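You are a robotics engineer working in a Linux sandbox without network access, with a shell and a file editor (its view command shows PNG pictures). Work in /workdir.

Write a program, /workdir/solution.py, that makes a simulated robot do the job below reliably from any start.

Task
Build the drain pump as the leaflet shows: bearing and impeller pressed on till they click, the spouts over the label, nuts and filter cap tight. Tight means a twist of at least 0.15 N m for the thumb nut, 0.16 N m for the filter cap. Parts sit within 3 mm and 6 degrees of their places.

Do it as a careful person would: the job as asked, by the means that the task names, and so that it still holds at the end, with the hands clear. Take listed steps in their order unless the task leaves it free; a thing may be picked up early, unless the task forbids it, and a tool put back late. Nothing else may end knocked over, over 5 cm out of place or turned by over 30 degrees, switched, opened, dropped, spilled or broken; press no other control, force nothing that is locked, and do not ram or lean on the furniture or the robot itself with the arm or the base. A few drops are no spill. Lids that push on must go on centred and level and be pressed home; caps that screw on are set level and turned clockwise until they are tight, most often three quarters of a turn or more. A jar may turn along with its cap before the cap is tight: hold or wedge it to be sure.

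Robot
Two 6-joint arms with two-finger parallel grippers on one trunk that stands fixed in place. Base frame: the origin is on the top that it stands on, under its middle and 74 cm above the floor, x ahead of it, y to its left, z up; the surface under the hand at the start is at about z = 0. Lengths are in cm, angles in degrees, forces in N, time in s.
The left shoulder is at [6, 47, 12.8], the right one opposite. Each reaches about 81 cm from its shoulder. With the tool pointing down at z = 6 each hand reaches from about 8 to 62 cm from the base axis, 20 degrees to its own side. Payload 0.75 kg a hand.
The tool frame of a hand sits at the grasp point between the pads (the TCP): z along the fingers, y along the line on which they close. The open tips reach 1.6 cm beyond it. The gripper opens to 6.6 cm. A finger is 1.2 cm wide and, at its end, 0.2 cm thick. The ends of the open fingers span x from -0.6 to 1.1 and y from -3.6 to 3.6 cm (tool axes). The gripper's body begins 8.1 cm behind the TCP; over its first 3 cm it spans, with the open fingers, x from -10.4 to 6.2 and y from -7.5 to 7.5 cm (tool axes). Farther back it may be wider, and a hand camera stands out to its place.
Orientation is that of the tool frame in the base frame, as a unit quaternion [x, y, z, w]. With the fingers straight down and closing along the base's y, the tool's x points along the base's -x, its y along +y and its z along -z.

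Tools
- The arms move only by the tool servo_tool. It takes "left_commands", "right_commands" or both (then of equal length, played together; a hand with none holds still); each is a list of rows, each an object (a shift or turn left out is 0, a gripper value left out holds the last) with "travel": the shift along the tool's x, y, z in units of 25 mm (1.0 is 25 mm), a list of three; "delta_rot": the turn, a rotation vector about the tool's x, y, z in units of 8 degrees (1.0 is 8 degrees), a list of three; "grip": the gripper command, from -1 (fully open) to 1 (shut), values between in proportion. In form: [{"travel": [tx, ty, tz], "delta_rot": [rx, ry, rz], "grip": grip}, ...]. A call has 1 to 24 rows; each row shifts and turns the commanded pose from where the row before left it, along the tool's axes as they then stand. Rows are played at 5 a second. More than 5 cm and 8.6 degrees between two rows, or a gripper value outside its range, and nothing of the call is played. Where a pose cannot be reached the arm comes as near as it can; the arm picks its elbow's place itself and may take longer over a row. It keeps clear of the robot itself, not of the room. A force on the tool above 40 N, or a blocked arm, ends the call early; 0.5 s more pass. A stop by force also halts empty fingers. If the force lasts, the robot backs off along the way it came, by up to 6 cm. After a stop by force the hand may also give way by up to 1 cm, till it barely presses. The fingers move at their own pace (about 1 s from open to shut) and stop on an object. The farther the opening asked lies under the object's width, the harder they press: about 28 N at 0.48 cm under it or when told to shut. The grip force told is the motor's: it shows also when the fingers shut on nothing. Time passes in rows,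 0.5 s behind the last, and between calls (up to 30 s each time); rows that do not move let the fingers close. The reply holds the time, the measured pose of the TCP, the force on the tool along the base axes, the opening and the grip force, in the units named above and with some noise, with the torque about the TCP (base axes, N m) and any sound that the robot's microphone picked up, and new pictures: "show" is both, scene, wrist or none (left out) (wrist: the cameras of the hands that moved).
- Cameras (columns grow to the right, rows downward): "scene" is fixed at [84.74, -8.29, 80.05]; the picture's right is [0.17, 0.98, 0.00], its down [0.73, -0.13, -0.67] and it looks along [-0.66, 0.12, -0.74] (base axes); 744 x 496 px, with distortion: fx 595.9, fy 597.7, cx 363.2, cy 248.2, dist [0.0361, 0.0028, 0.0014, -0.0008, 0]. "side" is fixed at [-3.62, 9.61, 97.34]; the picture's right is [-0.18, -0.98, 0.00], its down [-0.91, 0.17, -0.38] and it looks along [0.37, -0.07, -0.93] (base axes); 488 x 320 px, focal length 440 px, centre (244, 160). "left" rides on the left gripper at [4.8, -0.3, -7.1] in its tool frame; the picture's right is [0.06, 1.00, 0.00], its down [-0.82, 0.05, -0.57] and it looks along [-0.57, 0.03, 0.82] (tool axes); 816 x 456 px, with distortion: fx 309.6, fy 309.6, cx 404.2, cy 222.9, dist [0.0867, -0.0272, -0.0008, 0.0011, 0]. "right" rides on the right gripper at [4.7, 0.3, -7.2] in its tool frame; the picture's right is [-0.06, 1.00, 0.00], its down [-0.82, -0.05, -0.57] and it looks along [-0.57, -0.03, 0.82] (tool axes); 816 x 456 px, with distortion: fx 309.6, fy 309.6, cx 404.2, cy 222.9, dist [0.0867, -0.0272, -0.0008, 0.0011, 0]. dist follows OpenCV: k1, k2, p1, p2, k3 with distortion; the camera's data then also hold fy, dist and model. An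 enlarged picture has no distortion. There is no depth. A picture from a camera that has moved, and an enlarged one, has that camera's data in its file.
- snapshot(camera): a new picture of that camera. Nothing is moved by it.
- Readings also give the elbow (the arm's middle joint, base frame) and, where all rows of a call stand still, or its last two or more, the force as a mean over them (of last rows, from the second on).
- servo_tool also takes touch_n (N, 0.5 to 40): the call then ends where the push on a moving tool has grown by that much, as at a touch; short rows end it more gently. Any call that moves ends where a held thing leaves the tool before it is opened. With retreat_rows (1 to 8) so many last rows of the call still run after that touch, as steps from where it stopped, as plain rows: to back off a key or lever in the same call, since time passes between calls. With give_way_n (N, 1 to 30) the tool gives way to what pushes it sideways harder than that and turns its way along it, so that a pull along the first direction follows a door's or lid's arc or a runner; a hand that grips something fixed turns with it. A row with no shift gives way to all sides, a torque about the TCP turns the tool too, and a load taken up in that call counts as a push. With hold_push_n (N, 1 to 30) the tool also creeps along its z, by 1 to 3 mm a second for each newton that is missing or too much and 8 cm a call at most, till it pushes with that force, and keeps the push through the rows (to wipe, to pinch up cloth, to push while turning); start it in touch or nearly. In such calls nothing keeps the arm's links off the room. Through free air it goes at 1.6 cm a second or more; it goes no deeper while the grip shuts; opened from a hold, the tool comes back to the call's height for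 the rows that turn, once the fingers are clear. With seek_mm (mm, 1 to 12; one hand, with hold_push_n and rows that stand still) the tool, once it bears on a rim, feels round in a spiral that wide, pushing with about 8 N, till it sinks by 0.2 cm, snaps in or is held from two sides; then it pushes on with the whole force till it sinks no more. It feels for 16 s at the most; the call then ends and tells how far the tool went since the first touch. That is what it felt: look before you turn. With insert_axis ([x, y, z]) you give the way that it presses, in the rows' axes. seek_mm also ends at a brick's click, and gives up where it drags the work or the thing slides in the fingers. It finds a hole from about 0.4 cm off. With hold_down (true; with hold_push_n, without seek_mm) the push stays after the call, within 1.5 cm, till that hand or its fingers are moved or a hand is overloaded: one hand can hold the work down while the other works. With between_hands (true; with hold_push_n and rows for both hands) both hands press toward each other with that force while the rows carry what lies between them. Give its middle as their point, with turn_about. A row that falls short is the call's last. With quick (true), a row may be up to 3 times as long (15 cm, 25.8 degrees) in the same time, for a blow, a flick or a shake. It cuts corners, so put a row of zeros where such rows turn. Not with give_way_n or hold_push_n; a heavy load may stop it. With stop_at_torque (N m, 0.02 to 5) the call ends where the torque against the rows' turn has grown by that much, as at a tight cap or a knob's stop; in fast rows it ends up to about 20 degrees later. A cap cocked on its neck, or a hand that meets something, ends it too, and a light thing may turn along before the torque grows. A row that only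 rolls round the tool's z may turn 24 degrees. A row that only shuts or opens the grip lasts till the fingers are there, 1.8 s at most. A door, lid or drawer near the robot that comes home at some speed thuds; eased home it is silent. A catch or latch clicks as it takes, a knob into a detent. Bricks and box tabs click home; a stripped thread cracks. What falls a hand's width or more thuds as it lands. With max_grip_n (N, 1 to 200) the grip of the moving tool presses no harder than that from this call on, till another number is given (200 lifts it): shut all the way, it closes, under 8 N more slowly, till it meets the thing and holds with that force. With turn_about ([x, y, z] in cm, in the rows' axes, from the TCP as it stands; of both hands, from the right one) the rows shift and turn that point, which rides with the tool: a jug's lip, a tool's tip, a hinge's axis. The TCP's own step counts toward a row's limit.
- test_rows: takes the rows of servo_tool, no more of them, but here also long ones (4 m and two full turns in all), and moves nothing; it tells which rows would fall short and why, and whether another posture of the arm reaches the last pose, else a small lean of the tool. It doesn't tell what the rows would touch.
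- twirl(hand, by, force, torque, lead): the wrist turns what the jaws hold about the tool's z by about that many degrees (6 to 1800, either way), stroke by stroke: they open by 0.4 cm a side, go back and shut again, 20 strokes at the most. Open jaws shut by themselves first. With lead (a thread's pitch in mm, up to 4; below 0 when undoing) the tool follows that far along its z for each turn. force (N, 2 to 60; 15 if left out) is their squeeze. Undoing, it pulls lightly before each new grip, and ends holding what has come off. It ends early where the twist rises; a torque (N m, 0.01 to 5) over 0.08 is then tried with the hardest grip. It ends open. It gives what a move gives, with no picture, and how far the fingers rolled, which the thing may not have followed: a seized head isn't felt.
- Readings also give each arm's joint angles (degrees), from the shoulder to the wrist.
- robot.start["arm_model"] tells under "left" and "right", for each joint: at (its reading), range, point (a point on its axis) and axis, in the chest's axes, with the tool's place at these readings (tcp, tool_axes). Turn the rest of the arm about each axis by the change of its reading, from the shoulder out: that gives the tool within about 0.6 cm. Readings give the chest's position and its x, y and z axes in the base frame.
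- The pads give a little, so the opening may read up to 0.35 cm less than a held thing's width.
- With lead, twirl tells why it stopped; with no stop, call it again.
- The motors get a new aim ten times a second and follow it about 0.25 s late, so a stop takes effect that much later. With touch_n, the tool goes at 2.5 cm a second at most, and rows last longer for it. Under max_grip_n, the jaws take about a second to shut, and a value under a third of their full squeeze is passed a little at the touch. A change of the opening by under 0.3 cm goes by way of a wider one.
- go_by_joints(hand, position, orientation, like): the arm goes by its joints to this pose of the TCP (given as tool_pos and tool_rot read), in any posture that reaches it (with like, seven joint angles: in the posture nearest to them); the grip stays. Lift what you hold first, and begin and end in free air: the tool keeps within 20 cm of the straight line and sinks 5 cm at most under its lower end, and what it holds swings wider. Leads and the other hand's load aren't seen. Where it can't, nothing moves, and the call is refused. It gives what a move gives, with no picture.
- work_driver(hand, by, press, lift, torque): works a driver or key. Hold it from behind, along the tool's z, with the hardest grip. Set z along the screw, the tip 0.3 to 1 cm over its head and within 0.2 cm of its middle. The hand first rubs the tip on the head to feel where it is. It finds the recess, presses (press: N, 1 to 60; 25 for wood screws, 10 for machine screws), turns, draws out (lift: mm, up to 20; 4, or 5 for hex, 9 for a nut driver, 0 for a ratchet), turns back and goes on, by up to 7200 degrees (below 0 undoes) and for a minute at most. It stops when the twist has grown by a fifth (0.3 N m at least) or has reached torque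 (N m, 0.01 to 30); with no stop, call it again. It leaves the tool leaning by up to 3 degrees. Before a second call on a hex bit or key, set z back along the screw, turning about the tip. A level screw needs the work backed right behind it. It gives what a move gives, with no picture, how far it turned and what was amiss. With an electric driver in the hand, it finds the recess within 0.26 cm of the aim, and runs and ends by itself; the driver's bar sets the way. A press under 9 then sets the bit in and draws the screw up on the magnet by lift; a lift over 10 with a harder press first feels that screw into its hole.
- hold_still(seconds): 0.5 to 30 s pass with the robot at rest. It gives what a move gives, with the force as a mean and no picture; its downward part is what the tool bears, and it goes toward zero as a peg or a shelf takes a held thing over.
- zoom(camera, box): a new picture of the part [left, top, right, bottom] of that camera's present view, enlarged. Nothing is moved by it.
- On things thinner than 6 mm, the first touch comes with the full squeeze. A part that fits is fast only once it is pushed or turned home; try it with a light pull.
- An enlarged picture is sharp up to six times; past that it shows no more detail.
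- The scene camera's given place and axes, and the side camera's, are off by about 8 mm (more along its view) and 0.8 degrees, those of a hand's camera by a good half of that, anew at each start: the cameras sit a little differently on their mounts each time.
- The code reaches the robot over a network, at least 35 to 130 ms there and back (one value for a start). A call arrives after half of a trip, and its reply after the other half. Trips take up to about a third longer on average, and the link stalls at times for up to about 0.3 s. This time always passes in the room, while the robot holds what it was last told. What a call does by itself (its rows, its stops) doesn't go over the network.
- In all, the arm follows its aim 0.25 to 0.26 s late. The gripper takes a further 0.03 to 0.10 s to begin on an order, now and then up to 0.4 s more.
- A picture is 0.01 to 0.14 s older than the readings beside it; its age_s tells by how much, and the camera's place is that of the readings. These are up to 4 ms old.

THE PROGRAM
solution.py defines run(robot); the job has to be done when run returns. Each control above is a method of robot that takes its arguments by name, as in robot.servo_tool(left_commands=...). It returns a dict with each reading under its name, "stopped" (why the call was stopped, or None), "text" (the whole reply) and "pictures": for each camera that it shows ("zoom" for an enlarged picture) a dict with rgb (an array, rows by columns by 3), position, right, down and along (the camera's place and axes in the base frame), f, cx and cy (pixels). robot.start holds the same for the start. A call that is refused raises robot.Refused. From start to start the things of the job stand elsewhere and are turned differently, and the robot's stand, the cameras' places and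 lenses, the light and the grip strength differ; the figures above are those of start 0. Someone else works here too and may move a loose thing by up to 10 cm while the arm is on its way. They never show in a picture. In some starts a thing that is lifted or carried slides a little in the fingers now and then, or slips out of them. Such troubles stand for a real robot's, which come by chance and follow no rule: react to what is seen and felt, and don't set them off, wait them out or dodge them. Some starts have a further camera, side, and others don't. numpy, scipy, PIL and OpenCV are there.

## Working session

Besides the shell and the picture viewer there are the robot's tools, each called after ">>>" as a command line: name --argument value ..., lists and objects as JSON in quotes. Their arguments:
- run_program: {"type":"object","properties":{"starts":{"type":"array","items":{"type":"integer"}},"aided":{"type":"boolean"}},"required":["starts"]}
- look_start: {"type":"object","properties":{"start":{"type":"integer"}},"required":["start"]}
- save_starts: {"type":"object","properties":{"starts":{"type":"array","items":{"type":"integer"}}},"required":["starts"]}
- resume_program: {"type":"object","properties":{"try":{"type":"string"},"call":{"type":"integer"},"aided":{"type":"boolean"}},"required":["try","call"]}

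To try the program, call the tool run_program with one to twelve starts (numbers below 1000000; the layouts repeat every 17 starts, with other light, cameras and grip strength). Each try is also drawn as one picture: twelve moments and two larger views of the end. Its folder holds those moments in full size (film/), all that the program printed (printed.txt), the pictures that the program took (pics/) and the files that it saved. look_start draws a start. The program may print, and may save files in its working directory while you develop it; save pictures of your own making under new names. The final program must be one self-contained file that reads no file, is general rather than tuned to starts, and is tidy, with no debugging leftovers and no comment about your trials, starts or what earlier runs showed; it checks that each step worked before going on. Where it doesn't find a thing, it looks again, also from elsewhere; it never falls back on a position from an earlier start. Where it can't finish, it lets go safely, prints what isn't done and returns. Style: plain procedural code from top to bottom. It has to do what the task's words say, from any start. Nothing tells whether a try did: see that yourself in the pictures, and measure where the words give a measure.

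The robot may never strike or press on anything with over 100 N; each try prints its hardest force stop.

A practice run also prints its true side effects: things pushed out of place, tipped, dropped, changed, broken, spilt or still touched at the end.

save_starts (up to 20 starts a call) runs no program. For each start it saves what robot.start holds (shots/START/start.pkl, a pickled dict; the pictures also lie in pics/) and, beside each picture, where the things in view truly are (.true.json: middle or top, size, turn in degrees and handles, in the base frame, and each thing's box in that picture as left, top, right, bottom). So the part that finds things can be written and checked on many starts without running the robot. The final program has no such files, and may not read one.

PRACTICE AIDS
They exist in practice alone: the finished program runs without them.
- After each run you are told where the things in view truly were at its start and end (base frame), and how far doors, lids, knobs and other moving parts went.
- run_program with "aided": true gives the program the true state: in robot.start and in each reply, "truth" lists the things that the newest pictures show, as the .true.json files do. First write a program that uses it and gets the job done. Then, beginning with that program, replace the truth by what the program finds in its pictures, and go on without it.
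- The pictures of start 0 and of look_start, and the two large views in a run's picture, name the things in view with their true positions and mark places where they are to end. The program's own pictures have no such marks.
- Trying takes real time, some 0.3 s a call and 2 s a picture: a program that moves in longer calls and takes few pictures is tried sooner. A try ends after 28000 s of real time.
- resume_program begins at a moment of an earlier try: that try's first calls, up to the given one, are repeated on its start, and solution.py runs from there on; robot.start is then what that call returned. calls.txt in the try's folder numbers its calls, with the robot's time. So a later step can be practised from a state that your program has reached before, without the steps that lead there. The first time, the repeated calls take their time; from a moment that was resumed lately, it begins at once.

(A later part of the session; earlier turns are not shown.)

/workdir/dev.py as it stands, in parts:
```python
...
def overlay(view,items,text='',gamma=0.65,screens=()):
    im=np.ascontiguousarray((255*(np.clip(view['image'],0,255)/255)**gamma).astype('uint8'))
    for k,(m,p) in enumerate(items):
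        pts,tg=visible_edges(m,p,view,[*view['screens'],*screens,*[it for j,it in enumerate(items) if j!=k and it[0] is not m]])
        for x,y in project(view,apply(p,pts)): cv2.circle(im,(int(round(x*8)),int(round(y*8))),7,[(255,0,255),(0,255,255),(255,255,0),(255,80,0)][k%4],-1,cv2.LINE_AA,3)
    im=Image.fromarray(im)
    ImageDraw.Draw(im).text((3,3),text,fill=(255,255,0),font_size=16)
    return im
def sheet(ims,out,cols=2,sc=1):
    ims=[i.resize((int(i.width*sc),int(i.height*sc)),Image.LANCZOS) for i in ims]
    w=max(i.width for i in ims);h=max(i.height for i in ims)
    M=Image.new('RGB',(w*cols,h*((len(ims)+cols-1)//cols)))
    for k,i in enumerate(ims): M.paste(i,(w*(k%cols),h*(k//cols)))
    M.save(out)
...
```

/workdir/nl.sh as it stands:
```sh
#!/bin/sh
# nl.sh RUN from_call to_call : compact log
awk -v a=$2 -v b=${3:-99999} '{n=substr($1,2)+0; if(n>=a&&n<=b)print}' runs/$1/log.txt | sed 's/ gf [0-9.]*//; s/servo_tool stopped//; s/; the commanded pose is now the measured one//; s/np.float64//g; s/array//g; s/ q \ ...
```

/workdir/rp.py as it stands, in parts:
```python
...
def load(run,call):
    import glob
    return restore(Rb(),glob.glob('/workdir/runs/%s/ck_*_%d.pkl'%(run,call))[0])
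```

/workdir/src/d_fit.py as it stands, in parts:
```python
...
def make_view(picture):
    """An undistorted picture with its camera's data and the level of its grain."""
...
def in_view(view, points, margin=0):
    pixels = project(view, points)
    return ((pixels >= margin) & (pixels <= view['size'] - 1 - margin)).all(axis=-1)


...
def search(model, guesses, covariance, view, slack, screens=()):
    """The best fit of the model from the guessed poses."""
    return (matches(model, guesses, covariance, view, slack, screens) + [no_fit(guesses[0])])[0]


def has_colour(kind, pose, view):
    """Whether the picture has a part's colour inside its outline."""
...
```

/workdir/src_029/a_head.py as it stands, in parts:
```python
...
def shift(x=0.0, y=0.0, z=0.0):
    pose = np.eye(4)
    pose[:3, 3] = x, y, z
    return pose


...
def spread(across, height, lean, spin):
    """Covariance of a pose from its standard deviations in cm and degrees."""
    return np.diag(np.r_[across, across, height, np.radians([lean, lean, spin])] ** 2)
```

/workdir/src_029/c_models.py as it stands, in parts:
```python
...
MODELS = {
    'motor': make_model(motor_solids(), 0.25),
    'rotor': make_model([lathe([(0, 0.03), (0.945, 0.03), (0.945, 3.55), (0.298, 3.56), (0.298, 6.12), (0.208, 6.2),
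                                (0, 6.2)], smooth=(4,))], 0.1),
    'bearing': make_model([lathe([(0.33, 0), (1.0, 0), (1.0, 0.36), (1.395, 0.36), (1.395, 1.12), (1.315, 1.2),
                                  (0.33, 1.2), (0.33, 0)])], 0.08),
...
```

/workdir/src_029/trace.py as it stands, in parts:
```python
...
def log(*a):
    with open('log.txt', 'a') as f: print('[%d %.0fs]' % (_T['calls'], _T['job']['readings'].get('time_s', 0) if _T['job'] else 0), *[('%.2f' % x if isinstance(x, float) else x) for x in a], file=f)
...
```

```bash
cd /workdir; W=200 ./nl.sh 027_start65 566 586 | grep -v "rough\|rivals"; sed -n '514,524p' runs/029_start75/calls.txt; ls runs/029_start75/film; C=3 S=.55 python tv.py 029_start75 172 173 174 176 177 189
```

```text
[566 968s] entered -0.42 right [24.55 3.08 12.63] axis [0.44 0.91] gap 5.63 F [1.1, 5.2, 3.8] T [-0.1, -0.39, 0.02] q6 -15.7
[567 969s] pressed -0.08 right [24.5 3. 12.63] axis [0.36 1.16] gap 5.63 F [-6.2, -13.7, -1.1] T [0.21, -0.8, -0.04] q6 -15.7
[570 973s] #213 pump s=0.74 p=0.74 n=254 [24.52 3.02 0.9 ] tilt 0.1 d [-0.05 -0.12 0. 0.02 -0.07 1.06]
[571 973s] #214 fitted cap s=0.62 p=0.58 n=415 [24.5 2.99 12.65] tilt 0.3 d [ -0.01 -0.02 -0.05 -0.29 0.36 133.8 ]
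[571 973s] MISFIT cap felt True seen (([-0.02, -0.01, -0.05]), (0.3))
[578 988s] trimmed [24.44 3.15 15.6 ] left [24.4 3.26 15.62] axis [0.65 0.05] gap 6.61 F [0.9, -3.9, 2.7] T [0.13, -0.04, 0.0] q6 3.7
[579 990s] straddle [24.44 3.15 13.5 ] left [24.4 3.29 15.33] axis [-0.13 1.11] gap 6.58 F [0.9, 2.9, 23.7] T [-0.06, 0.99, -0.17] q6 2.7
[583 994s] #215 pump s=0.17 p=0.18 n=270 [24.1 2.48 0.9 ] tilt 0.9 d [-0.41 -0.53 0. -0.37 0.88 0.22]
[585 994s] #217 pump s=0.44 p=0.45 n=412 [23.67 0.36 0.85] tilt 0.2 d [-0.84 -2.66 -0.05 0.05 0.24 14.05]
[586 994s] #218 fitted cap s=0.64 p=0.66 n=421 [23.72 0.34 12.6 ] tilt 0.1 d [ 0.03 -0.03 0.81 0.01 -0.05 138.72]
[586 994s] FASTENED cap False (([ 0.01, -0.04, 0.81]), (0.1))
514 846.3 s servo_tool
515 847.6 s servo_tool
516 849.4 s servo_tool
517 849.4 s zoom
518 849.9 s zoom
519 854.2 s servo_tool
520 858.6 s servo_tool
521 858.7 s zoom
522 862.8 s servo_tool
523 864.5 s servo_tool
524 864.6 s zoom
00_0s.png
01_48s.png
02_80s.png
03_117s.png
04_161s.png
05_227s.png
06_327s.png
07_460s.png
08_645s.png
09_762s.png
10_902s.png
11_1009s.png
```

View /workdir/pics/m.png

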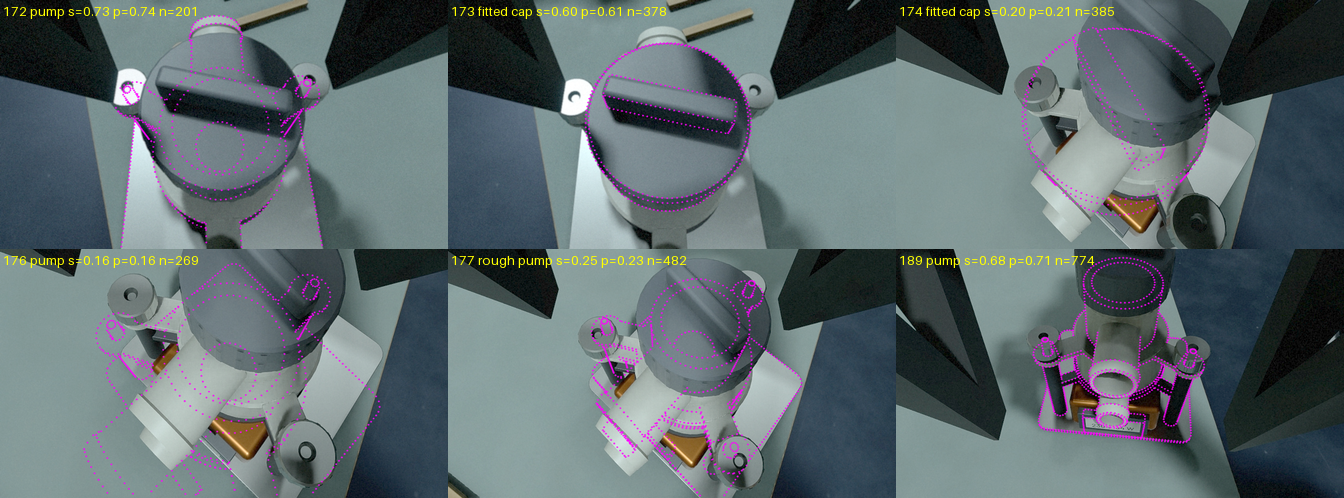

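```bash
cd /workdir; cat > sh.py <<'EOF'
import glob,re,sys,numpy as np
V=lambda s:np.array([float(x) for x in s.split()])
for run in sorted(sum((glob.glob('runs/%s_start*'%b) for b in sys.argv[1:]),[])):
    L=open(run+'/log.txt').read().split('CHECKPOINT rotor',1)[-1].splitlines()
    last=None;ev=set();step='rotor'
    for l in L:
        m=re.search(r'CHECKPOINT (\w+)',l)
        if m: step=m[1]
        for w in ('sought','step','entered','DRAG','set down','straddle'):
            if ' '+w+' ' in l: ev.add(w)
        m=re.search(r'#\d+ (pump|motor) s=(\S+) p=\S+ n=\d+ \[(.*?)\]',l)
        if m and float(m[2])>.42:
            p=V(m[3])
            if last is not None and np.linalg.norm((p-last)[:2])>(.45 if not ev&{'step','sought'} else 2): print(run[5:],l.split()[0],step,(p-last).round(2),ev)
            last=p;ev=set()
EOF
python sh.py 025 027 029
```

```text
025_start53 [602 cap [-0.12 -1.74 -0.05] {'straddle'}
027_start63 [370 nut [ 1.07 -3.4   0.01] {'straddle', 'step'}
027_start65 [331 nut [1.   3.03 0.02] {'straddle', 'step'}
027_start65 [585 cap [-0.85 -2.66 -0.05] {'straddle'}
027_start72 [506 nut [ 1.08  1.93 -0.03] {'straddle', 'step'}
027_start77 [543 cap [-0.36  0.3   0.  ] {'entered'}
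027_start78 [637 cap [ 1.96 -0.97  0.03] {'straddle', 'step'}
029_start74 [332 nut [ 0.77 -2.91  0.05] {'straddle', 'step'}
029_start75 [538 cap [-0.21 -2.53  0.03] set()
029_start79 [481 nut [ 1.   -2.43 -0.08] {'straddle', 'step'}
029_start82 [345 nut [0.87 2.78 0.02] {'straddle', 'step'}
029_start82 [629 cap [ 1.71 -1.72 -0.03] {'straddle', 'step'}
```

```bash
cd /workdir; grep "rotor" runs/029_start79/log.txt | grep -v rough | cut -c1-110 | sed -n '41,70p'; grep "cell" runs/029_start79/log.txt | cut -c1-50 | tr '\n' ';' | cut -c1-1200; ls runs/029_start79/pics | head -30 | tr '\n' ' '; cat rt4.py | head -30
```

```text
[166 233s] LOSE rotor [ 2.53 -3.41  1.63]
[171 250s]  #128 lead rotor s=0.39 p=0.42 n=203 [22.37  3.24  2.72] tilt 86.7
[171 250s]  #129 lead rotor s=0.32 p=0.36 n=194 [28.88  9.22  3.08] tilt 84.3
[177 258s]  #134 rotor s=0.37 p=0.26 n=138 [22.65  2.46  2.74] tilt 103.7 d [ 0.28 -0.78  0.01  5.25 16.16  2.
[178 258s]  #135 anew rotor s=0.36 p=0.36 n=226 [28.17  1.    2.1 ] tilt 84.9
[184 267s]  #140 rotor s=0.52 p=0.26 n=126 [28.4   1.85  4.03] tilt 83.2 d [ 0.22  0.84  1.92  0.21  1.64 -1.5
[186 267s]  #142 anew rotor s=0.41 p=0.45 n=199 [22.79  2.81  1.22] tilt 56.9
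[191 277s]  #146 rotor s=0.26 p=0.27 n=188 [25.65  1.53  2.67] tilt 111.7 d [  2.86  -1.27   1.45 -76.71  20.5
[192 277s] LOSE rotor [22.79  2.81  1.22]
[197 284s]  #151 rotor s=0.31 p=0.29 n=199 [31.17 10.41  3.28] tilt 89.6 d [  2.29   1.19   0.19  -8.07  -0.14
[199 284s]  #153 anew rotor s=0.38 p=0.39 n=176 [25.66 12.33  1.66] tilt 95.6
[205 293s]  #158 rotor s=0.30 p=0.27 n=194 [25.53 12.53  2.89] tilt 102.8 d [-0.13  0.2   1.23  1.87  6.96 -0.
[207 293s] LOSE rotor [25.66 12.33  1.66]
[211 305s]  #162 lead rotor s=0.38 p=0.43 n=224 [ 15.46 -18.54   0.38] tilt 87.3
[211 305s]  #163 lead rotor s=0.38 p=0.42 n=206 [ 16.56 -21.84   0.26] tilt 92.2
[215 315s]  #166 rotor s=0.27 p=0.20 n=138 [ 16.36 -23.29  -0.05] tilt 87.3 d [  0.9   -4.75  -0.44  -1.57  -0
[216 315s] LOSE rotor [ 15.46 -18.54   0.38]
[220 322s]  #169 rotor s=0.25 p=0.25 n=177 [ 16.07 -22.7    1.39] tilt 114.6 d [ -0.49  -0.86   1.14 -21.25  -
[222 322s] LOSE rotor [ 16.56 -21.84   0.26]
[226 334s]  #173 lead rotor s=0.70 p=0.73 n=224 [16.11 25.2   0.8 ] tilt 0.1
[231 336s]  #177 rotor s=0.79 p=0.81 n=224 [16.05 25.25  1.  ] tilt 0.7 d [-0.06  0.04  0.21 -0.61 -0.01  0.  
[273 402s] CHECKPOINT rotor real 898 cpu 223
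[273 402s] FIT rotor left lean 0.00
[276 409s]  #194 rotor s=0.85 p=0.74 n=200 [16.06 25.25  0.96] tilt 0.3 d [ 0.01 -0.   -0.04  0.4  -0.   -0.05
[282 419s]  #195 held rotor s=0.75 p=0.52 n=156 [23.1  -0.35  7.59] tilt 0.4 d [ 0.1  -0.02 -0.02  0.08 -0.2  
[297 436s]  #198 fitted rotor s=0.75 p=0.27 n=81 [22.99 -0.15  1.49] tilt 0.2 d [ 0.    0.03 -0.01 -0.2  -0.05
[297 436s] MISFIT rotor felt True seen (array([ 0.01,  0.03, -0.01]), np.float64(0.2))
[52 50s]  #038 cell 13 0 0;[52 50s]  #039 cell 13 -5 0;[52 50s]  #040 cell 13 5 0;[79 94s]  #059 cell 23 -5 0;[79 94s]  #060 cell 23 -15 0;[79 94s]  #061 cell 33 -15 0;[171 250s]  #126 cell 23 5 0;[171 250s]  #127 cell 23 25 0;[211 305s]  #160 cell 13 -15 0;[211 305s]  #161 cell 13 -25 0;[226 334s]  #171 cell 13 15 0;[226 334s]  #172 cell 13 25 0;
000_left.json 000_left.png 000_right.json 000_right.png 000_scene.json 000_scene.png 000_side.json 000_side.png 003_zoom.json 003_zoom.png 005_zoom.json 005_zoom.png 009_zoom.json 009_zoom.png 012_zoom.json 012_zoom.png 013_zoom.json 013_zoom.png 014_zoom.json 014_zoom.png 015_zoom.json 015_zoom.png 016_zoom.json 016_zoom.png 017_zoom.json 017_zoom.png 018_zoom.json 018_zoom.png 019_zoom.json 019_zoom.png from rc import *
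import json,time
kind='housing'; m=MODELS[kind]; ims=[]
job={'parts':[],'arms':[],'motor':None}; part={'job':job,'kind':kind,'model':m}
import glob
for p in sorted(glob.glob('runs/024_start16/pics/*_zoom.png')):
    d=json.load(open(p[:-3]+'json')); n=int(p.split('/')[-1][:3])
    if n<206 or d['position'][2]<60: continue
    d['rgb']=np.array(Image.open(p).convert('RGB')); v=make_view(d); mid=np.array([29.1,-9,5])
    if not in_view(v,mid,60): continue
    ray=sight_line(v,v['size']/2); e=v['pose'][:3,3]; place=e+ray*(2.5-e[2])/ray[2]; place[2]=.9
    t0=time.time(); fits=sorted(sightings_of(part,v,place,12,LEANING),key=merit,reverse=True)
    print(n,place,time.time()-t0,[(round(f['proof'],2),round(tilt(f['pose']))) for f in fits]); ims.append(overlay(v,[(m,f['pose']) for f in fits[:1]]))
if ims: sheet(ims,'pics/m.png',2,.8)
```

```bash
cd /workdir; cat > rt5.py <<'EOF'
from rc import *
import json,glob,sys
run,kind=sys.argv[1:3]; true=shift(float(sys.argv[3]),float(sys.argv[4]),.9); m=MODELS[kind]; ims=[]
for p in sorted(glob.glob('runs/%s/pics/0[012]*_zoom.png'%run)):
    d=json.load(open(p[:-3]+'json'))
    if d['position'][2]<60: continue
    d['rgb']=np.array(Image.open(p).convert('RGB')); v=make_view(d)
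    if not in_view(v,true[:3,3]+(0,0,3),60): continue
    f=search(m,[true],spread(2,.3,2,5),v,2.5)
    print(p,f['pose'][:3,3],f['score'],f['proof'],has_colour(kind,f['pose'],v)); ims.append(overlay(v,[(m,f['pose'])]))
sheet(ims,'pics/m.png',2,.8)
EOF
python rt5.py 029_start79 rotor 16.1 24.9
```

```text
runs/029_start79/pics/018_zoom.png [16.13 25.69  0.86] 0.2827174956859818 0.3122914334015974 True
runs/029_start79/pics/022_zoom.png [16.1  25.64  0.81] 0.2742341662397598 0.30077627224851783 True
```

View /workdir/pics/m.png

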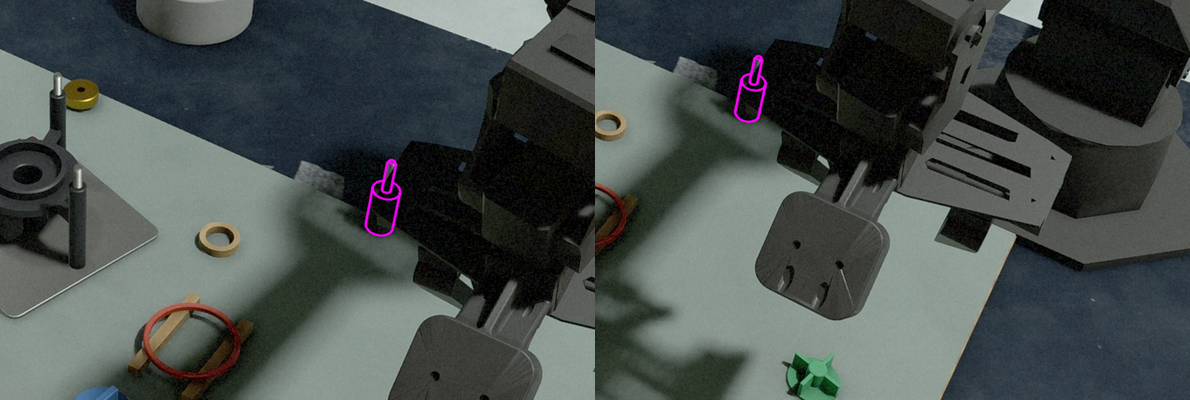

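```bash
cd /workdir && ls && wc -l src/*.py && cat src/j_fit.py
```

```text
a.pkl
b.pkl
build.sh
cal.pkl
cs.py
dev.py
dimfit.py
ds.pkl
ds.py
ds2.pkl
ds2.py
ds3.py
ds4.py
ds5.pkl
ds5.py
ds6.py
ds7.py
ed.py
exp
hs.py
ins.py
lg.sh
lint.py
mock.py
mont.py
motor_fit.pkl
mv.py
nl.sh
nutv.py
old
ov.py
pics
pmodels.py
rc.py
resume.sh
rp.py
rt.py
rt2.py
rt3.py
rt4.py
rt5.py
runs
sh.py
shots
shrink.py
solution.py
sp.py
src
src_020
src_022
src_023
src_024
src_025
src_026
src_027
src_029
st.py
st2.py
start0
t1.py
t10.py
t11.py
t12.py
t13.py
t14.py
t2.py
t3.py
t4.py
t5.py
t6.py
t7.py
t8.py
t9.py
tv.py
two.py
yaw.py
    90 src/a_head.py
   113 src/b_geom.py
   101 src/c_models.py
   235 src/d_fit.py
   187 src/e_arm.py
   290 src/f_see.py
   129 src/g_room.py
   287 src/h_find.py
   315 src/i_hand.py
   320 src/j_fit.py
    74 src/k_main.py
    67 src/trace.py
  2208 total
# ---------------------------------------------------------------- fitting parts to the pump

# The height of each part over the motor's foot where it first meets the pump, and where it comes to rest.
HEIGHTS = {'rotor': (4.59, 0.6), 'bearing': (6.8, 4.25), 'impeller': (6.8, 5.5), 'ring': (5.4, 4.59),
           'housing': (6.2, 4.56), 'nut': (9.3, 8.62), 'filter': (12.15, 8.05), 'cap': (12.15, 11.8)}
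CLICKING = ('bearing', 'impeller')


def fitting_turn(arm, kind, site, hold):
    """The strain and the turn about the site's axis with which the arm best fits a part that it holds so."""
    entry, seat = HEIGHTS[kind]
    place = pose_of(arm['job']['motor']) @ site
    points, blocks = obstacles(arm['job']), hand_blocks(min(GRIPS[kind]['width'] + 0.8, 6.6))
    options = []
    for spin in [0] if kind == 'housing' else ANY_TURN:
        low, high = (place @ shift(z=height) @ turn('z', spin) @ inverse(hold) for height in (seat + 0.35, entry + 1.2))
        options.append((strain(arm, low, blocks, points) if reaches(arm, high) else np.inf, spin))
    return min(options)


def clicked(job):
    return job['heard'].count('snap') > job['heard'].count('pop')


def press_home(arm, point, seat, clicks):
    """Pushes down toward a pose of the tool, ever harder while the click that is due isn't heard."""
    if height_over(arm, seat) > 0.3:
        move(arm, shift(z=-height_over(arm, seat)) @ tool_pose(arm), pace=0.6, rest=1)
    for beyond in (0.5, 0.6, 0.6) if clicks else (0.45,):
        if clicked(arm['job']) or reading(arm, 'force')[2] > 24 or height_over(arm, seat) < -0.35:
            break
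        sink(arm, point, apply(tool_pose(arm), point)[2] - np.clip(height_over(arm, seat), 0, 0.4) - beyond)
        tell(arm, 'pressed %.2f' % height_over(arm, seat))  # DEV


def skirt_neck(arm, goal):
    """On the way to a pose, carries a nut round the housing's open neck, from which it couldn't be got out again."""
    neck, start, end = (pose[:2, 3] for pose in (pose_of(arm['job']['motor']), tool_pose(arm), goal))
    nearest = start + np.clip((neck - start) @ unit(end - start), 0, np.linalg.norm(end - start)) * unit(end - start)
    if np.linalg.norm(nearest - neck) < 4:
        travel(arm, shift(*neck + 6.5 * unit(nearest - neck) - end, 2) @ goal)


def insert(arm, site):
    """Lowers the held part onto its site and presses it home; tells whether it went in."""
    job, kind = arm['job'], arm['held']['kind']
    motor, (entry, seat), misses = job['motor'], HEIGHTS[kind], 0
    inside = -0.55 if kind == 'ring' else -0.4
    for _ in range(11):
        find(job, [motor])
        cost, spin = fitting_turn(arm, kind, site, arm['hold'])
        if cost == np.inf or not arm['held'] or astray(job, 6):
            return False
        make_way(arm)
        above = pose_of(motor) @ site @ shift(z=entry + 2) @ turn('z', spin) @ inverse(arm['hold'])
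        if kind == 'nut':
            skirt_neck(arm, above)
        if arm['held']:
            travel(arm, above)
        if not arm['held']:
            return False
        before, hold = pose_of(motor), arm['hold']
        look_at_held(arm)
        swayed = tilt(inverse(hold) @ arm['hold']) > 12
        if not look_afresh(arm, motor) or distance(pose_of(motor), before) > 1 or swayed:
            continue
        aside = apply(turn('z', 137.5 * misses), (0.075 * np.sqrt(max(misses - 1, 0)), 0, 0))
        mouth = shift(*aside) @ pose_of(motor) @ site @ shift(z=entry) @ turn('z', spin) @ inverse(arm['hold'])
        point = arm['hold'][:3, 3]
        height = line_up(arm, point, mouth)
        if not still_holds(arm):
            return False
        sink(arm, point, height + 0.1)
        tell(arm, 'neared %.2f' % height_over(arm, mouth))  # DEV
        sink(arm, point, height - min(entry - seat + 0.1, 0.75))
        tell(arm, 'entered %.2f' % height_over(arm, mouth))  # DEV
        if kind not in ('cap', 'ring') and inside < height_over(arm, mouth) < -0.15:
            sink(arm, point, height - 0.75)
            tell(arm, 'again %.2f' % height_over(arm, mouth))  # DEV
        truth(job, kind, 'motor')  # DEV
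        if kind not in ('cap', 'bearing') and height_over(arm, mouth) > inside and still_holds(arm):
            servo(arm, [{}] * 3, seek_mm=4, hold_push_n=5, insert_axis=(-read_pose(arm)[2, :3]).tolist())
            arm['lag'] = np.zeros(6)
            tell(arm, 'sought %.2f' % height_over(arm, mouth))  # DEV
        if not still_holds(arm):
            return False
        if kind == 'cap' or height_over(arm, mouth) < inside:
            press_home(arm, point, shift(z=seat - entry) @ mouth, kind in CLICKING)
            return True
        misses += 1
        move(arm, shift(z=1.5) @ tool_pose(arm), pace=1, rest=1)
    return False


def tamp(arm, part):
    """Presses a part on the shaft home with the fingertips."""
    top = pose_of(part) @ shift(z=part['model']['points'][:, 2].max())
    goal = shift(*top[:3, 3] - apply(tool_pose(arm), TIP)) @ tool_pose(arm)
    travel(arm, shift(z=3) @ goal, gap=GRIPS[part['kind']]['width'] - 1.3)
    thread_in(arm, TIP, shift(z=0.6) @ goal, goal)
    press_home(arm, TIP, goal, True)
    back_off(arm, 3.5)


def misfit(arm, part):
    """How a part sits on the pump, as its pose in its seat's frame; None if it can't be seen there."""
    job = arm['job']
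    for attempt in range(2):
        if attempt or not located(job['motor']):
            find(job, [job['motor']])
            visit(job, points_of(part), arm)
        if look_afresh(arm, job['motor']) and (pose := look_at_fitted(arm, part)) is not None:
            return pose
    return None


def sits_right(kind, pose):
    return (np.hypot(*pose[:2, 3]) < 0.28 and pose[2, 3] < 0.28
            and tilt(pose) < (3 if kind in ('ring', 'housing', 'cap') else 6)
            and (kind != 'housing' or abs(heading(pose[:3, 0])) < 4))


def leave_fitted(arm, part, site):
    """Lets go of a part on its seat, if it hasn't left the fingers there already; tells whether it sits right."""
    job, kind = arm['job'], part['kind']
    part['seat'], part['checked'] = site @ shift(z=HEIGHTS[kind][1]), True
    felt_home = bool(arm['held']) and (inverse(pose_of(part)) @ tool_pose(arm) @ arm['hold'])[2, 3] < 0.35
    if arm['held']:
        let_go(arm)
    pose = misfit(arm, part)
    for _ in range(2):
        on_shaft = felt_home if pose is None else np.hypot(*pose[:2, 3]) < 0.35 and tilt(pose) < 15
        if kind in CLICKING and on_shaft and not clicked(job):
            tamp(arm, part)
            pose = misfit(arm, part)
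    log('MISFIT', kind, 'felt', felt_home, 'seen', None if pose is None else (pose[:3, 3], round(tilt(pose), 1))); truth(job, kind, 'motor')  # DEV
    # From above, the rim of the neck is easily taken for that of the filter, so the filter's depth goes by feel.
    if kind == 'filter' and felt_home and pose is not None and np.linalg.norm(pose[:3, 3]) < 1:
        return True
    if pose is None and not (clicked(job) if kind in CLICKING else felt_home):
        lose(part, tool_pose(arm)[:3, 3] if not located(part) else pose_of(part)[:3, 3])
    elif pose is not None and not sits_right(kind, pose):
        move_mark(part, pose_of(part) @ pose, 0.3)
    return part['seat'] is not None


def stands(part):
    """Whether a loose part stands level on the board; the tilt of a small one is measured less well."""
    return tilt(pose_of(part)) < min(10, 15 / girth(part)) and pose_of(part)[2, 3] < BOARD_TOP + 2


def plan_fit(job, kind, site):
    """The easiest way to take a part of this kind straight to the site, as (part, arm, grip, grasp), or None."""
    parts = [part for part in resting_parts(job) if part['kind'] == kind and part['seat'] is None and stands(part)]
    for leans in ([0], [-15, 15]):
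        leans = job.get('leans', leans)  # DEV
        options = [(cost + fitting_turn(arm, kind, site, inverse(grasp))[0], part, arm, grip, grasp)
                   for part in parts for lean in leans
                   for cost, arm, grip, grasp in grasps(part, [lean], GRIPS[kind])[:12 if kind == 'housing' else 3]]
        best = min(options, key=lambda option: option[0], default=[np.inf])
        if best[0] < np.inf:
            return best[1:]
    return None


def fit_part(job, kind, site):
    """Puts a part of this kind on a site of the pump; gives the part."""
    motor = job['motor']
    for _ in range(24):
        part = max((part for part in job['parts'] if part['kind'] == kind and part['seat'] is None), key=located)
        find(job, [motor, part])
        plan = plan_fit(job, kind, site)
        if astray(job, 2 if plan is None and stands(part) else 5):
            restore_pump(job)
            continue
        if plan is None:
            if not relocate(part, free_spots(part)):
                clear_round(part)
            continue
        part, arm, grip, grasp = plan
        log('FIT', kind, arm['name'], 'lean', 180 - tilt(grasp))  # DEV
        if not pick_up(part, arm, grip, grasp):
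            continue
        job['heard'], place = [], pose_of(motor) @ site
        if not insert(arm, site) and still_holds(arm):
            set_down(arm, free_spots(part))
        elif (arm['held'] or distance(tool_pose(arm), place) < 2) and leave_fitted(arm, part, site):
            return part
    raise RuntimeError(f"the {kind} won't go on")


# ---------------------------------------------------------------- screwing the nuts and the cap down

# The fingertips' height over the motor's foot, the opening between strokes, the thread's pitch,
# and the part's height and twist (N m) when it is tight.
THREADS = {'nut': {'tips': 8.8, 'opening': 2.8, 'pitch': 0.1, 'tight': 8.02, 'twist': 0.15},
           'cap': {'tips': 12.6, 'opening': 6.6, 'pitch': 0.3, 'tight': 10.9, 'twist': 0.16}}
SNUG_TWIST = 0.11
# With strokes of a quarter turn, each grip centres the part in the direction that the last one left free.
STROKE = 90


def rolls(angle, step=23.5, gap=None):
    count = int(np.ceil(abs(angle) / step))
    rows = [{'delta_rot': [0, 0, angle / count / 8]} for _ in range(count)]
    return rows if gap is None else [rows[0] | {'grip': grip_for(gap)}] + rows[1:]


def slide(offset):
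    return [{'travel': (np.asarray(offset) / 2.5).tolist()}]


def screwing_pose(job, kind, site):
    """The arm that best turns a nut or the cap, and its tool's pose in the middle of a stroke."""
    place, options = pose_of(job['motor']) @ site @ shift(z=THREADS[kind]['tips'] + TIP[2]), []
    for arm in job['arms']:
        for spin in (90, 270) if kind == 'nut' else ANY_TURN:
            middle = place @ turn('z', spin) @ DOWN @ shift(x=-TIP[0] / 2)
            ends = [middle @ shift(z=-2.5) @ turn('z', share * STROKE) for share in (-0.5, 0, 0.5)]
            cost = (sum(strain(arm, pose) for pose in ends) + distance(tool_pose(arm), ends[0]) / 30
                    + (max(stretch(arm, ends[0]) - 46, 0) / 3) ** 2)
            options.append((cost, arm, middle))
    cost, arm, middle = min(options, key=lambda option: option[0])
    if cost == np.inf:
        raise RuntimeError(f'no hand can turn the {kind}')
    return arm, middle


def is_tight(thread, twists):
    """Whether two or more of the twists felt have passed the one asked for, by more than their noise explains."""
    return np.clip(np.subtract(twists, thread['twist'] + 0.03), 0, 0.08).sum() > 0.1


def pressed_stroke(arm, thread, lead_in, press, idle, twists):
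    """Turns on in short steps while pressing the pump down, and lists their twists; tells whether the grip held."""
    rows, turned, twist = lead_in + [{'grip': 1}, {}] + slide((0, 0, press)), 0, 0.0
    while turned < (64 if twist < SNUG_TWIST else 84):
        angle = 16 if twist < SNUG_TWIST else 6
        if servo(arm, rows + rolls(angle, 8))['stopped'] or reading(arm, 'finger_gap') < thread['opening'] - 1.3:
            return False
        rows, turned, twist = [], turned + angle, reading(arm, 'wrist_torque')[2] - idle
        twists.append(twist)
        tell(arm, 'step %.2f' % twist)  # DEV
        if is_tight(thread, twists):
            return True
    servo(arm, 3 * slide((0, 0, -press / 3)) + [{}] + rolls(-turned, gap=thread['opening']))
    return True


def quick_stroke(thread, press):
    """The rows that turn a loose part on by one stroke and take the open fingers back."""
    forth, back = rolls(STROKE, gap=0), rolls(-STROKE, gap=thread['opening'])
    return forth[:2] + slide((0, 0, press)) + forth[2:] + 2 * slide((0, 0, -press / 2)) + back


def straddle(arm, part, middle):
    """Sets the open fingers round a nut or the cap, if that is still in its place; tells whether they got there."""
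    travel(arm, shift(z=3) @ middle, gap=THREADS[part['kind']]['opening'] + 1)
    seen = look_at_fitted(arm, part, 0.3)
    if seen is None or np.hypot(*seen[:2, 3]) > 0.7:
        return False
    thread_in(arm, TIP, shift(z=1.3 if part['kind'] == 'nut' else 2.1) @ middle, middle)
    tell(arm, 'straddle %s' % apply(middle, TIP))  # DEV
    return height_over(arm, middle) < 0.9


def screw_down(arm, part, middle, rise):
    """Turns a nut or the cap down by rise, in clockwise strokes about a tool's pose; tells whether it came tight."""
    thread, motor = THREADS[part['kind']], arm['job']['motor']
    slacken(arm)
    servo(arm, slide((0, 0, height_over(arm, middle))) + rolls(-STROKE / 2, gap=thread['opening']))
    loose, idle, twists, pressed, snug = 360 * rise / thread['pitch'], [], [], 0, 0
    while pressed < 12 and not is_tight(thread, twists):
        idle.append(-reading(arm, 'wrist_torque')[2])
        if pressed:
            move_mark(motor, shift(*(apply(tool_pose(arm), TIP / 2) - pose_of(part)[:3, 3])[:2]) @ pose_of(motor), 0.3)
        seen, height = look_at_fitted(arm, part, 0.3), height_over(arm, middle)
        if seen is None:
            return False
        aside = (inverse(tool_pose(arm)) @ pose_of(part) @ seen)[:2, 3] - TIP[:2] / 2
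        offset = np.r_[aside, height - np.clip(height, -0.4, 0.1)]
        tell(arm, 'offset %s %.2f' % (offset, height)); watch_truth(arm, part['kind'], 'motor')  # DEV
        if np.abs(offset).max() > 0.9:
            return False
        stroke = quick_stroke(thread, 0.55 - np.clip(height, -0.5, 0.3))
        strokes = int(min(loose // STROKE, 2)) if pressed and not snug else 0
        if strokes > 0:
            loose -= strokes * STROKE
            if servo(arm, slide(0.6 * offset) + stroke * strokes, stop_at_torque=0.05)['stopped']:
                return False
        else:
            press = min(1.0 + 0.15 * snug, 1.6) - np.clip(height, -0.5, 0.3)
            if not pressed_stroke(arm, thread, slide(0.6 * offset), press, np.median(idle), twists):
                return False
            loose, pressed, snug = loose - 64, pressed + 1, (snug + 1) * (twists[-1] > SNUG_TWIST)
    return is_tight(thread, twists)


def fasten(job, kind, site):
    """Sets a nut or the cap on its thread and screws it down until it is tight and seen to be home."""
    part = None
    for _ in range(12):
        if part is None or part['seat'] is None:
            part, unseen = fit_part(job, kind, site), 0
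            part['seat'], rise = site @ shift(z=THREADS[kind]['tight']), HEIGHTS[kind][1] - THREADS[kind]['tight']
        find(job, [job['motor']])
        arm, middle = screwing_pose(job, kind, site)
        make_way(arm)
        tight = straddle(arm, part, middle) and screw_down(arm, part, middle, rise)
        let_go(arm, 4)
        pose = misfit(arm, part)
        log('FASTENED', kind, tight, None if pose is None else (pose[:3, 3], round(tilt(pose), 1))); watch_truth(arm, kind, 'motor')  # DEV
        if tight and (pose is None or sits_right(kind, pose)):
            return
        rise, unseen = (0.0, unseen + 1) if pose is None else (pose[2, 3] - 0.06, 0)
        if unseen == 3:
            lose(part, tool_pose(arm)[:3, 3])
    raise RuntimeError(f"the {kind} won't come tight")
```

```bash
cd /workdir && cat src/a_head.py src/g_room.py src/k_main.py
```

```text
"""Builds the drain pump: rotor, bearing, impeller, seal ring, housing, thumb nuts, filter and cap.

Every part is located by fitting a 3-D model of its edges to the pictures. Lengths are in cm, angles in degrees;
a pose is a 4 x 4 matrix.
"""
from functools import partial

import cv2
import numpy as np
from scipy.ndimage import gaussian_filter1d
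from scipy.spatial import ConvexHull, KDTree
from scipy.spatial.transform import Rotation

UP = np.array([0.0, 0.0, 1.0])


# ---------------------------------------------------------------- poses

def shift(x=0.0, y=0.0, z=0.0):
    pose = np.eye(4)
    pose[:3, 3] = x, y, z
    return pose


def turn(axis, degrees):
    i, j = {'x': (1, 2), 'y': (2, 0), 'z': (0, 1)}[axis]
    pose = np.eye(4)
    pose[i, i] = pose[j, j] = np.cos(np.radians(degrees))
    pose[j, i] = np.sin(np.radians(degrees))
    pose[i, j] = -pose[j, i]
    return pose


def unit(vector):
    return np.asarray(vector, float) / (np.linalg.norm(vector, axis=-1, keepdims=True) + 1e-12)


def inverse(pose):
    result = np.eye(4)
    result[:3, :3] = pose[:3, :3].T
    result[:3, 3] = -pose[:3, :3].T @ pose[:3, 3]
    return result


def apply(pose, points):
    return np.asarray(points, float) @ pose[:3, :3].T + pose[:3, 3]


def nudged(pose, step):
    """The pose shifted by step[:3] and turned about its own origin by the rotation vector step[3:] (radians)."""
    result = pose.copy()
    result[:3, :3] = Rotation.from_rotvec(step[3:]).as_matrix() @ pose[:3, :3]
    result[:3, 3] += step[:3]
    return result


def step_between(start, end):
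    return np.r_[end[:3, 3] - start[:3, 3], Rotation.from_matrix(end[:3, :3] @ start[:3, :3].T).as_rotvec()]


def cross_matrix(v):
    return np.array([[0, -v[2], v[1]], [v[2], 0, -v[0]], [-v[1], v[0], 0.0]])


def wrapped(angle, period=360.0):
    return (angle + period / 2) % period - period / 2


def angle_between(a, b):
    return np.degrees(np.arctan2(np.linalg.norm(np.cross(a, b)), np.dot(a, b)))


def heading(vector):
    return np.degrees(np.arctan2(vector[1], vector[0]))


def tilt(pose):
    return angle_between(pose[:3, 2], UP)


def swung(pose, old, new):
    """The pose turned about its origin by the least rotation that takes the direction old to new."""
    return nudged(pose, np.r_[0, 0, 0, unit(np.cross(old, new)) * np.radians(angle_between(old, new))])


def spread(across, height, lean, spin):
    """Covariance of a pose from its standard deviations in cm and degrees."""
    return np.diag(np.r_[across, across, height, np.radians([lean, lean, spin])] ** 2)


# ---------------------------------------------------------------- keeping clear of things

# The robot's pole and the bases of its arms, each as x, y, heights and the radii at those heights.
COLUMNS = [(0, 0, (6, 8, 11, 13, 44), (5.2, 4.0, 4.0, 2.7, 2.7)),
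           (6, -47, (8, 10, 16, 20), (9.0, 7.5, 7.5, 2.0)),
           (6, 47, (8, 10, 16, 20), (9.0, 7.5, 7.5, 2.0))]
TRUNK = np.array([apply(shift(x, y) @ turn('z', angle), (np.interp(z, heights, radii), 0, z))
                  for x, y, heights, radii in COLUMNS
                  for angle in range(0, 360, 15) for z in range(0, heights[-1] + 1, 2)])
NOTHING = np.zeros((0, 3))
LEAFLET_FOOT, LEAFLET_FACE = np.array([48.0, 0.0, BOARD_TOP]), unit([-1, 0, 0.73])
HAND_BODY = [box((2, 6.8), (-2, 2), (-10, -5.8)), box((-4, 3.2), (-8, 8), (-10.8, -7.4)),
             box((-11, -3), (-2.8, 2.8), (-14.2, -8.6)), box((-4.6, 4.6), (-4.6, 4.6), (-25, -10))]


def hand_blocks(gap, model=None, hold=None):
    """Convex blocks round the hand and the part that it holds, in the tool frame."""
    blocks = HAND_BODY + [block(finger_corners(gap, side, 0) + finger_corners(gap, side, 6.3)) for side in (-1, 1)]
    blocks.append(box((-2.9, 2.4), (-gap / 2 - 3.2, gap / 2 + 3.2), (-8, -4.5)))
    if model is not None:
        blocks.append(box(*np.c_[model['points'].min(axis=0), model['points'].max(axis=0)], hold))
    return blocks


def obstacles(job, spared=None):
    """Points on all resting parts but the spared one and those that it carries."""
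    return np.vstack([NOTHING] + [points_of(part) for part in resting_parts(job) if carrier(part) is not spared])


def unknown_height(job):
    """How high the parts whose places aren't known may stand."""
    return BOARD_TOP + max([part['model']['points'][:, 2].max() + (0 if part['seat'] is None else part['seat'][2, 3])
                            for part in job['parts'] if not located(part)], default=0)


def clearance(blocks, pose, points):
    """About how far the blocks stay from the points and the robot's trunk."""
    points = np.vstack([TRUNK, points])
    local = apply(inverse(pose), points[np.linalg.norm(points - pose[:3, 3], axis=1) < 28])
    return min((local @ piece['planes'][:, :3].T + piece['planes'][:, 3]).max(axis=1).min(initial=9)
               for piece in blocks)


def lowest(blocks, pose, direction=UP):
    return (apply(pose, np.vstack([piece['corners'] for piece in blocks])) @ direction).min()


def strain(arm, pose, blocks=HAND_BODY, points=NOTHING, floor=BOARD_TOP):
    """How awkward a pose of the tool is, and how near to things and the leaflet; infinite if it can't be taken."""
    if not reaches(arm, pose) or lowest(blocks, pose) < floor - 0.25:
        return np.inf
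    room, joints = clearance(blocks, pose, points), solve_joints(arm, pose)
    if room < 0.05:
        return np.inf
    return (1 / min(room + 0.3, 2.0) + 2 * max(LEAFLET_FOOT @ LEAFLET_FACE - lowest(blocks, pose, LEAFLET_FACE), 0)
            + (joints[5] / 150) ** 2 + (joints[3] / 70) ** 2 + (max(30 - joints[4], 0) / 15) ** 2
            + max((48 - joints[2]) / 12, (joints[2] - 145) / 8, 0) ** 2)


def stretch(arm, pose):
    """How far out from its shoulder an arm has to go to be over a pose."""
    return np.linalg.norm(pose[:2, 3] - arm['shoulder'][:2])


def within_reach(arm, pose):
    """The pose drawn toward the middle of the arm's range until the arm reaches it."""
    outward = (pose[:3, 3] - arm['shoulder']) * (1, 1, 0)
    for length in np.arange(0, 16, 0.5) * np.sign(38 - np.linalg.norm(outward)):
        if reaches(arm, shift(*unit(outward) * length) @ pose):
            return shift(*unit(outward) * length) @ pose
    return pose


def lift_needed(blocks, pose, points, margin):
    """How far the blocks must be raised from a pose to pass over the points with a margin."""
    local, lift = apply(inverse(pose), points[np.linalg.norm(points - pose[:3, 3], axis=1) < 28]), -np.inf
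    for piece in blocks:
        normals, offsets = piece['planes'][:, :3], piece['planes'][:, 3]
        rate = normals @ pose[2, :3] + 1e-9
        crossing = (margin - local @ normals.T - offsets) / rate
        enter, leave = crossing[:, rate < 0].max(axis=1), crossing[:, rate > 0].min(axis=1)
        lift = (-enter[enter < leave]).max(initial=lift)
    return lift


def still_holds(arm):
    """Whether a part is in the fingers; one that has left them counts as lost, and the hand draws back from it."""
    if arm['held'] and reading(arm, 'finger_gap') < max(arm['span'] - 0.8, 0.15):
        lose(arm['held'], tool_pose(arm)[:3, 3])
        let_go(arm, 5)
    return bool(arm['held'])


def travel(arm, goal, pace=3.0, **options):
    """Goes to a pose in an arc that is as high as the things on the way call for; a held part is carried low."""
    start, goal, joints, points = tool_pose(arm), within_reach(arm, goal), joints_of(arm), obstacles(arm['job'])
    gap = max(reading(arm, 'finger_gap'), options.get('gap', 0))
    blocks = hand_blocks(gap, arm['held'] and arm['held']['model'], arm['hold'])
    fine, coarse = ([start] + [chain(arm, angles)[0] for angles in path_through(arm, [goal], step, joints)]
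                    for step in (1.0, pace))
    floor = max(unknown_height(arm['job']) + 2, 0 if arm['held'] else BOARD_TOP + 5)
    margin = 2.8 if arm['held'] is arm['job']['motor'] else 1.5
    lifts = [max(lift_needed(blocks, pose, points, margin), floor - lowest(blocks, pose)) for pose in fine]
    tops = np.array([start[:3, 3], goal[:3, 3]] + [pose[:3, 3] + UP * lift for pose, lift in zip(fine, lifts)])
    arc = []
    for pose in coarse:
        heights = tops[:, 2] - np.maximum(np.linalg.norm(tops[:, :2] - pose[:2, 3], axis=1) - pace, 0)
        height = heights.max(initial=min(start[2, 3], goal[2, 3]) if arm['held'] else pose[2, 3])
        arc.append(within_reach(arm, shift(z=height - pose[2, 3]) @ pose))
    path = path_through(arm, arc[:1], pace, joints) if arc[0][2, 3] > start[2, 3] + 0.3 else []
    path += [solve_joints(arm, pose) for pose in arc[1:]]
    path += path_through(arm, [goal], pace, path[-1]) if arc[-1][2, 3] > goal[2, 3] + 0.1 else []
    drive(arm, path, rest=1, **options)
    still_holds(arm)


def park(arm):
    """Takes the hand to its own side, clear of the work and of the other hand."""
    for _ in range(2):
        if abs(tool_pose(arm)[1, 3]) < 38 or tool_pose(arm)[2, 3] < 15:
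            travel(arm, shift(32, np.copysign(44, arm['shoulder'][1]), 22) @ DOWN, pace=4.5)


def make_way(arm):
    for other in arm['job']['arms']:
        if other is not arm:
            park(other)


# ---------------------------------------------------------------- the job

def start_job(robot):
    job = {'robot': robot, 'readings': dict(robot.start), 'heard': [],
           'scene': make_lens(robot.start['pictures']['scene']), 'scene error': np.zeros(2),
           'marks': [], 'sightings': [], 'leads': {}, 'hint': np.array([13.0, 0.0]),
           'tried': [], 'empty': [], 'site': WORKPLACE, 'restored': 0, 'rack': NOTHING}
    job['parts'] = [{'job': job, 'kind': kind, 'model': MODELS[kind], 'mark': None, 'seat': None, 'checked': False}
                    for kind in KIT]
    job['motor'], job['arms'] = job['parts'][0], [make_arm(job, name) for name in ('left', 'right')]
    adjust(job)
    return job


def survey(job):
    """Finds the parts, and calibrates the arms on their own fingers and on the parts."""
    for arm in job['arms']:
        move(arm, shift(36, np.copysign(40, arm['shoulder'][1]), 19) @ turn('y', 20) @ DOWN, pace=4.5, rest=1)
        calibrate_fingers(arm)
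    scan_scene(job, [STANDING])
    find(job, [])
    match_arms(job)
    places = [board_place(WORKPLACE[0, 3], y) for y in (8, -8)]
    while places and missing(job):
        places = scan_places(job, places)
    for part in resting_parts(job):
        if part['kind'] == 'ring':
            job['rack'] = apply(pose_of(part), 1.4 * part['model']['points'])


def next_post(job, posts):
    """Takes the post that is hardest to reach from the list, since the pump may creep while the nuts are turned."""
    find(job, [job['motor']])
    posts.sort(key=lambda post: max(stretch(arm, pose_of(job['motor']) @ post) for arm in job['arms']))
    return posts.pop()


def withdraw(job):
    """Puts down what the hands still hold and takes them clear."""
    for arm in sorted(job['arms'], key=lambda arm: not arm['held']):
        if still_holds(arm):
            set_down(arm, free_spots(arm['held']))
        elif reading(arm, 'gripper_force') > 5:
            let_go(arm)
        park(arm)


def run(robot):
    job = start_job(robot)
    steps = ['motor', 'rotor', 'bearing', 'impeller', 'ring', 'housing', 'nut', 'nut', 'nut', 'filter', 'cap']
    motor, posts = job['motor'], list(POSTS)
    steps, posts = job.get('extra', (steps, posts))  # DEV
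    try:
        survey(job)
        while steps:
            checkpoint(job, steps[0], steps, posts)  # DEV
            kind = steps[0]
            site = next_post(job, posts) if kind == 'nut' else shift()
            if kind == 'motor':
                place_motor(job)
                match_arms(job)
            elif kind in THREADS:
                fasten(job, kind, site)
            else:
                fit_part(job, kind, site)
            if kind == 'housing':
                motor.update(kind='pump', model=MODELS['pump'])
                job['parts'] = [part for part in job['parts'] if part['seat'] is None]
            steps.pop(0)
        print('The pump is built.')
    except Exception as trouble:
        print(f"Stopped: {trouble}. Not done: {', '.join(steps)}.")
    withdraw(job)
    finish(job, steps)  # DEV
```

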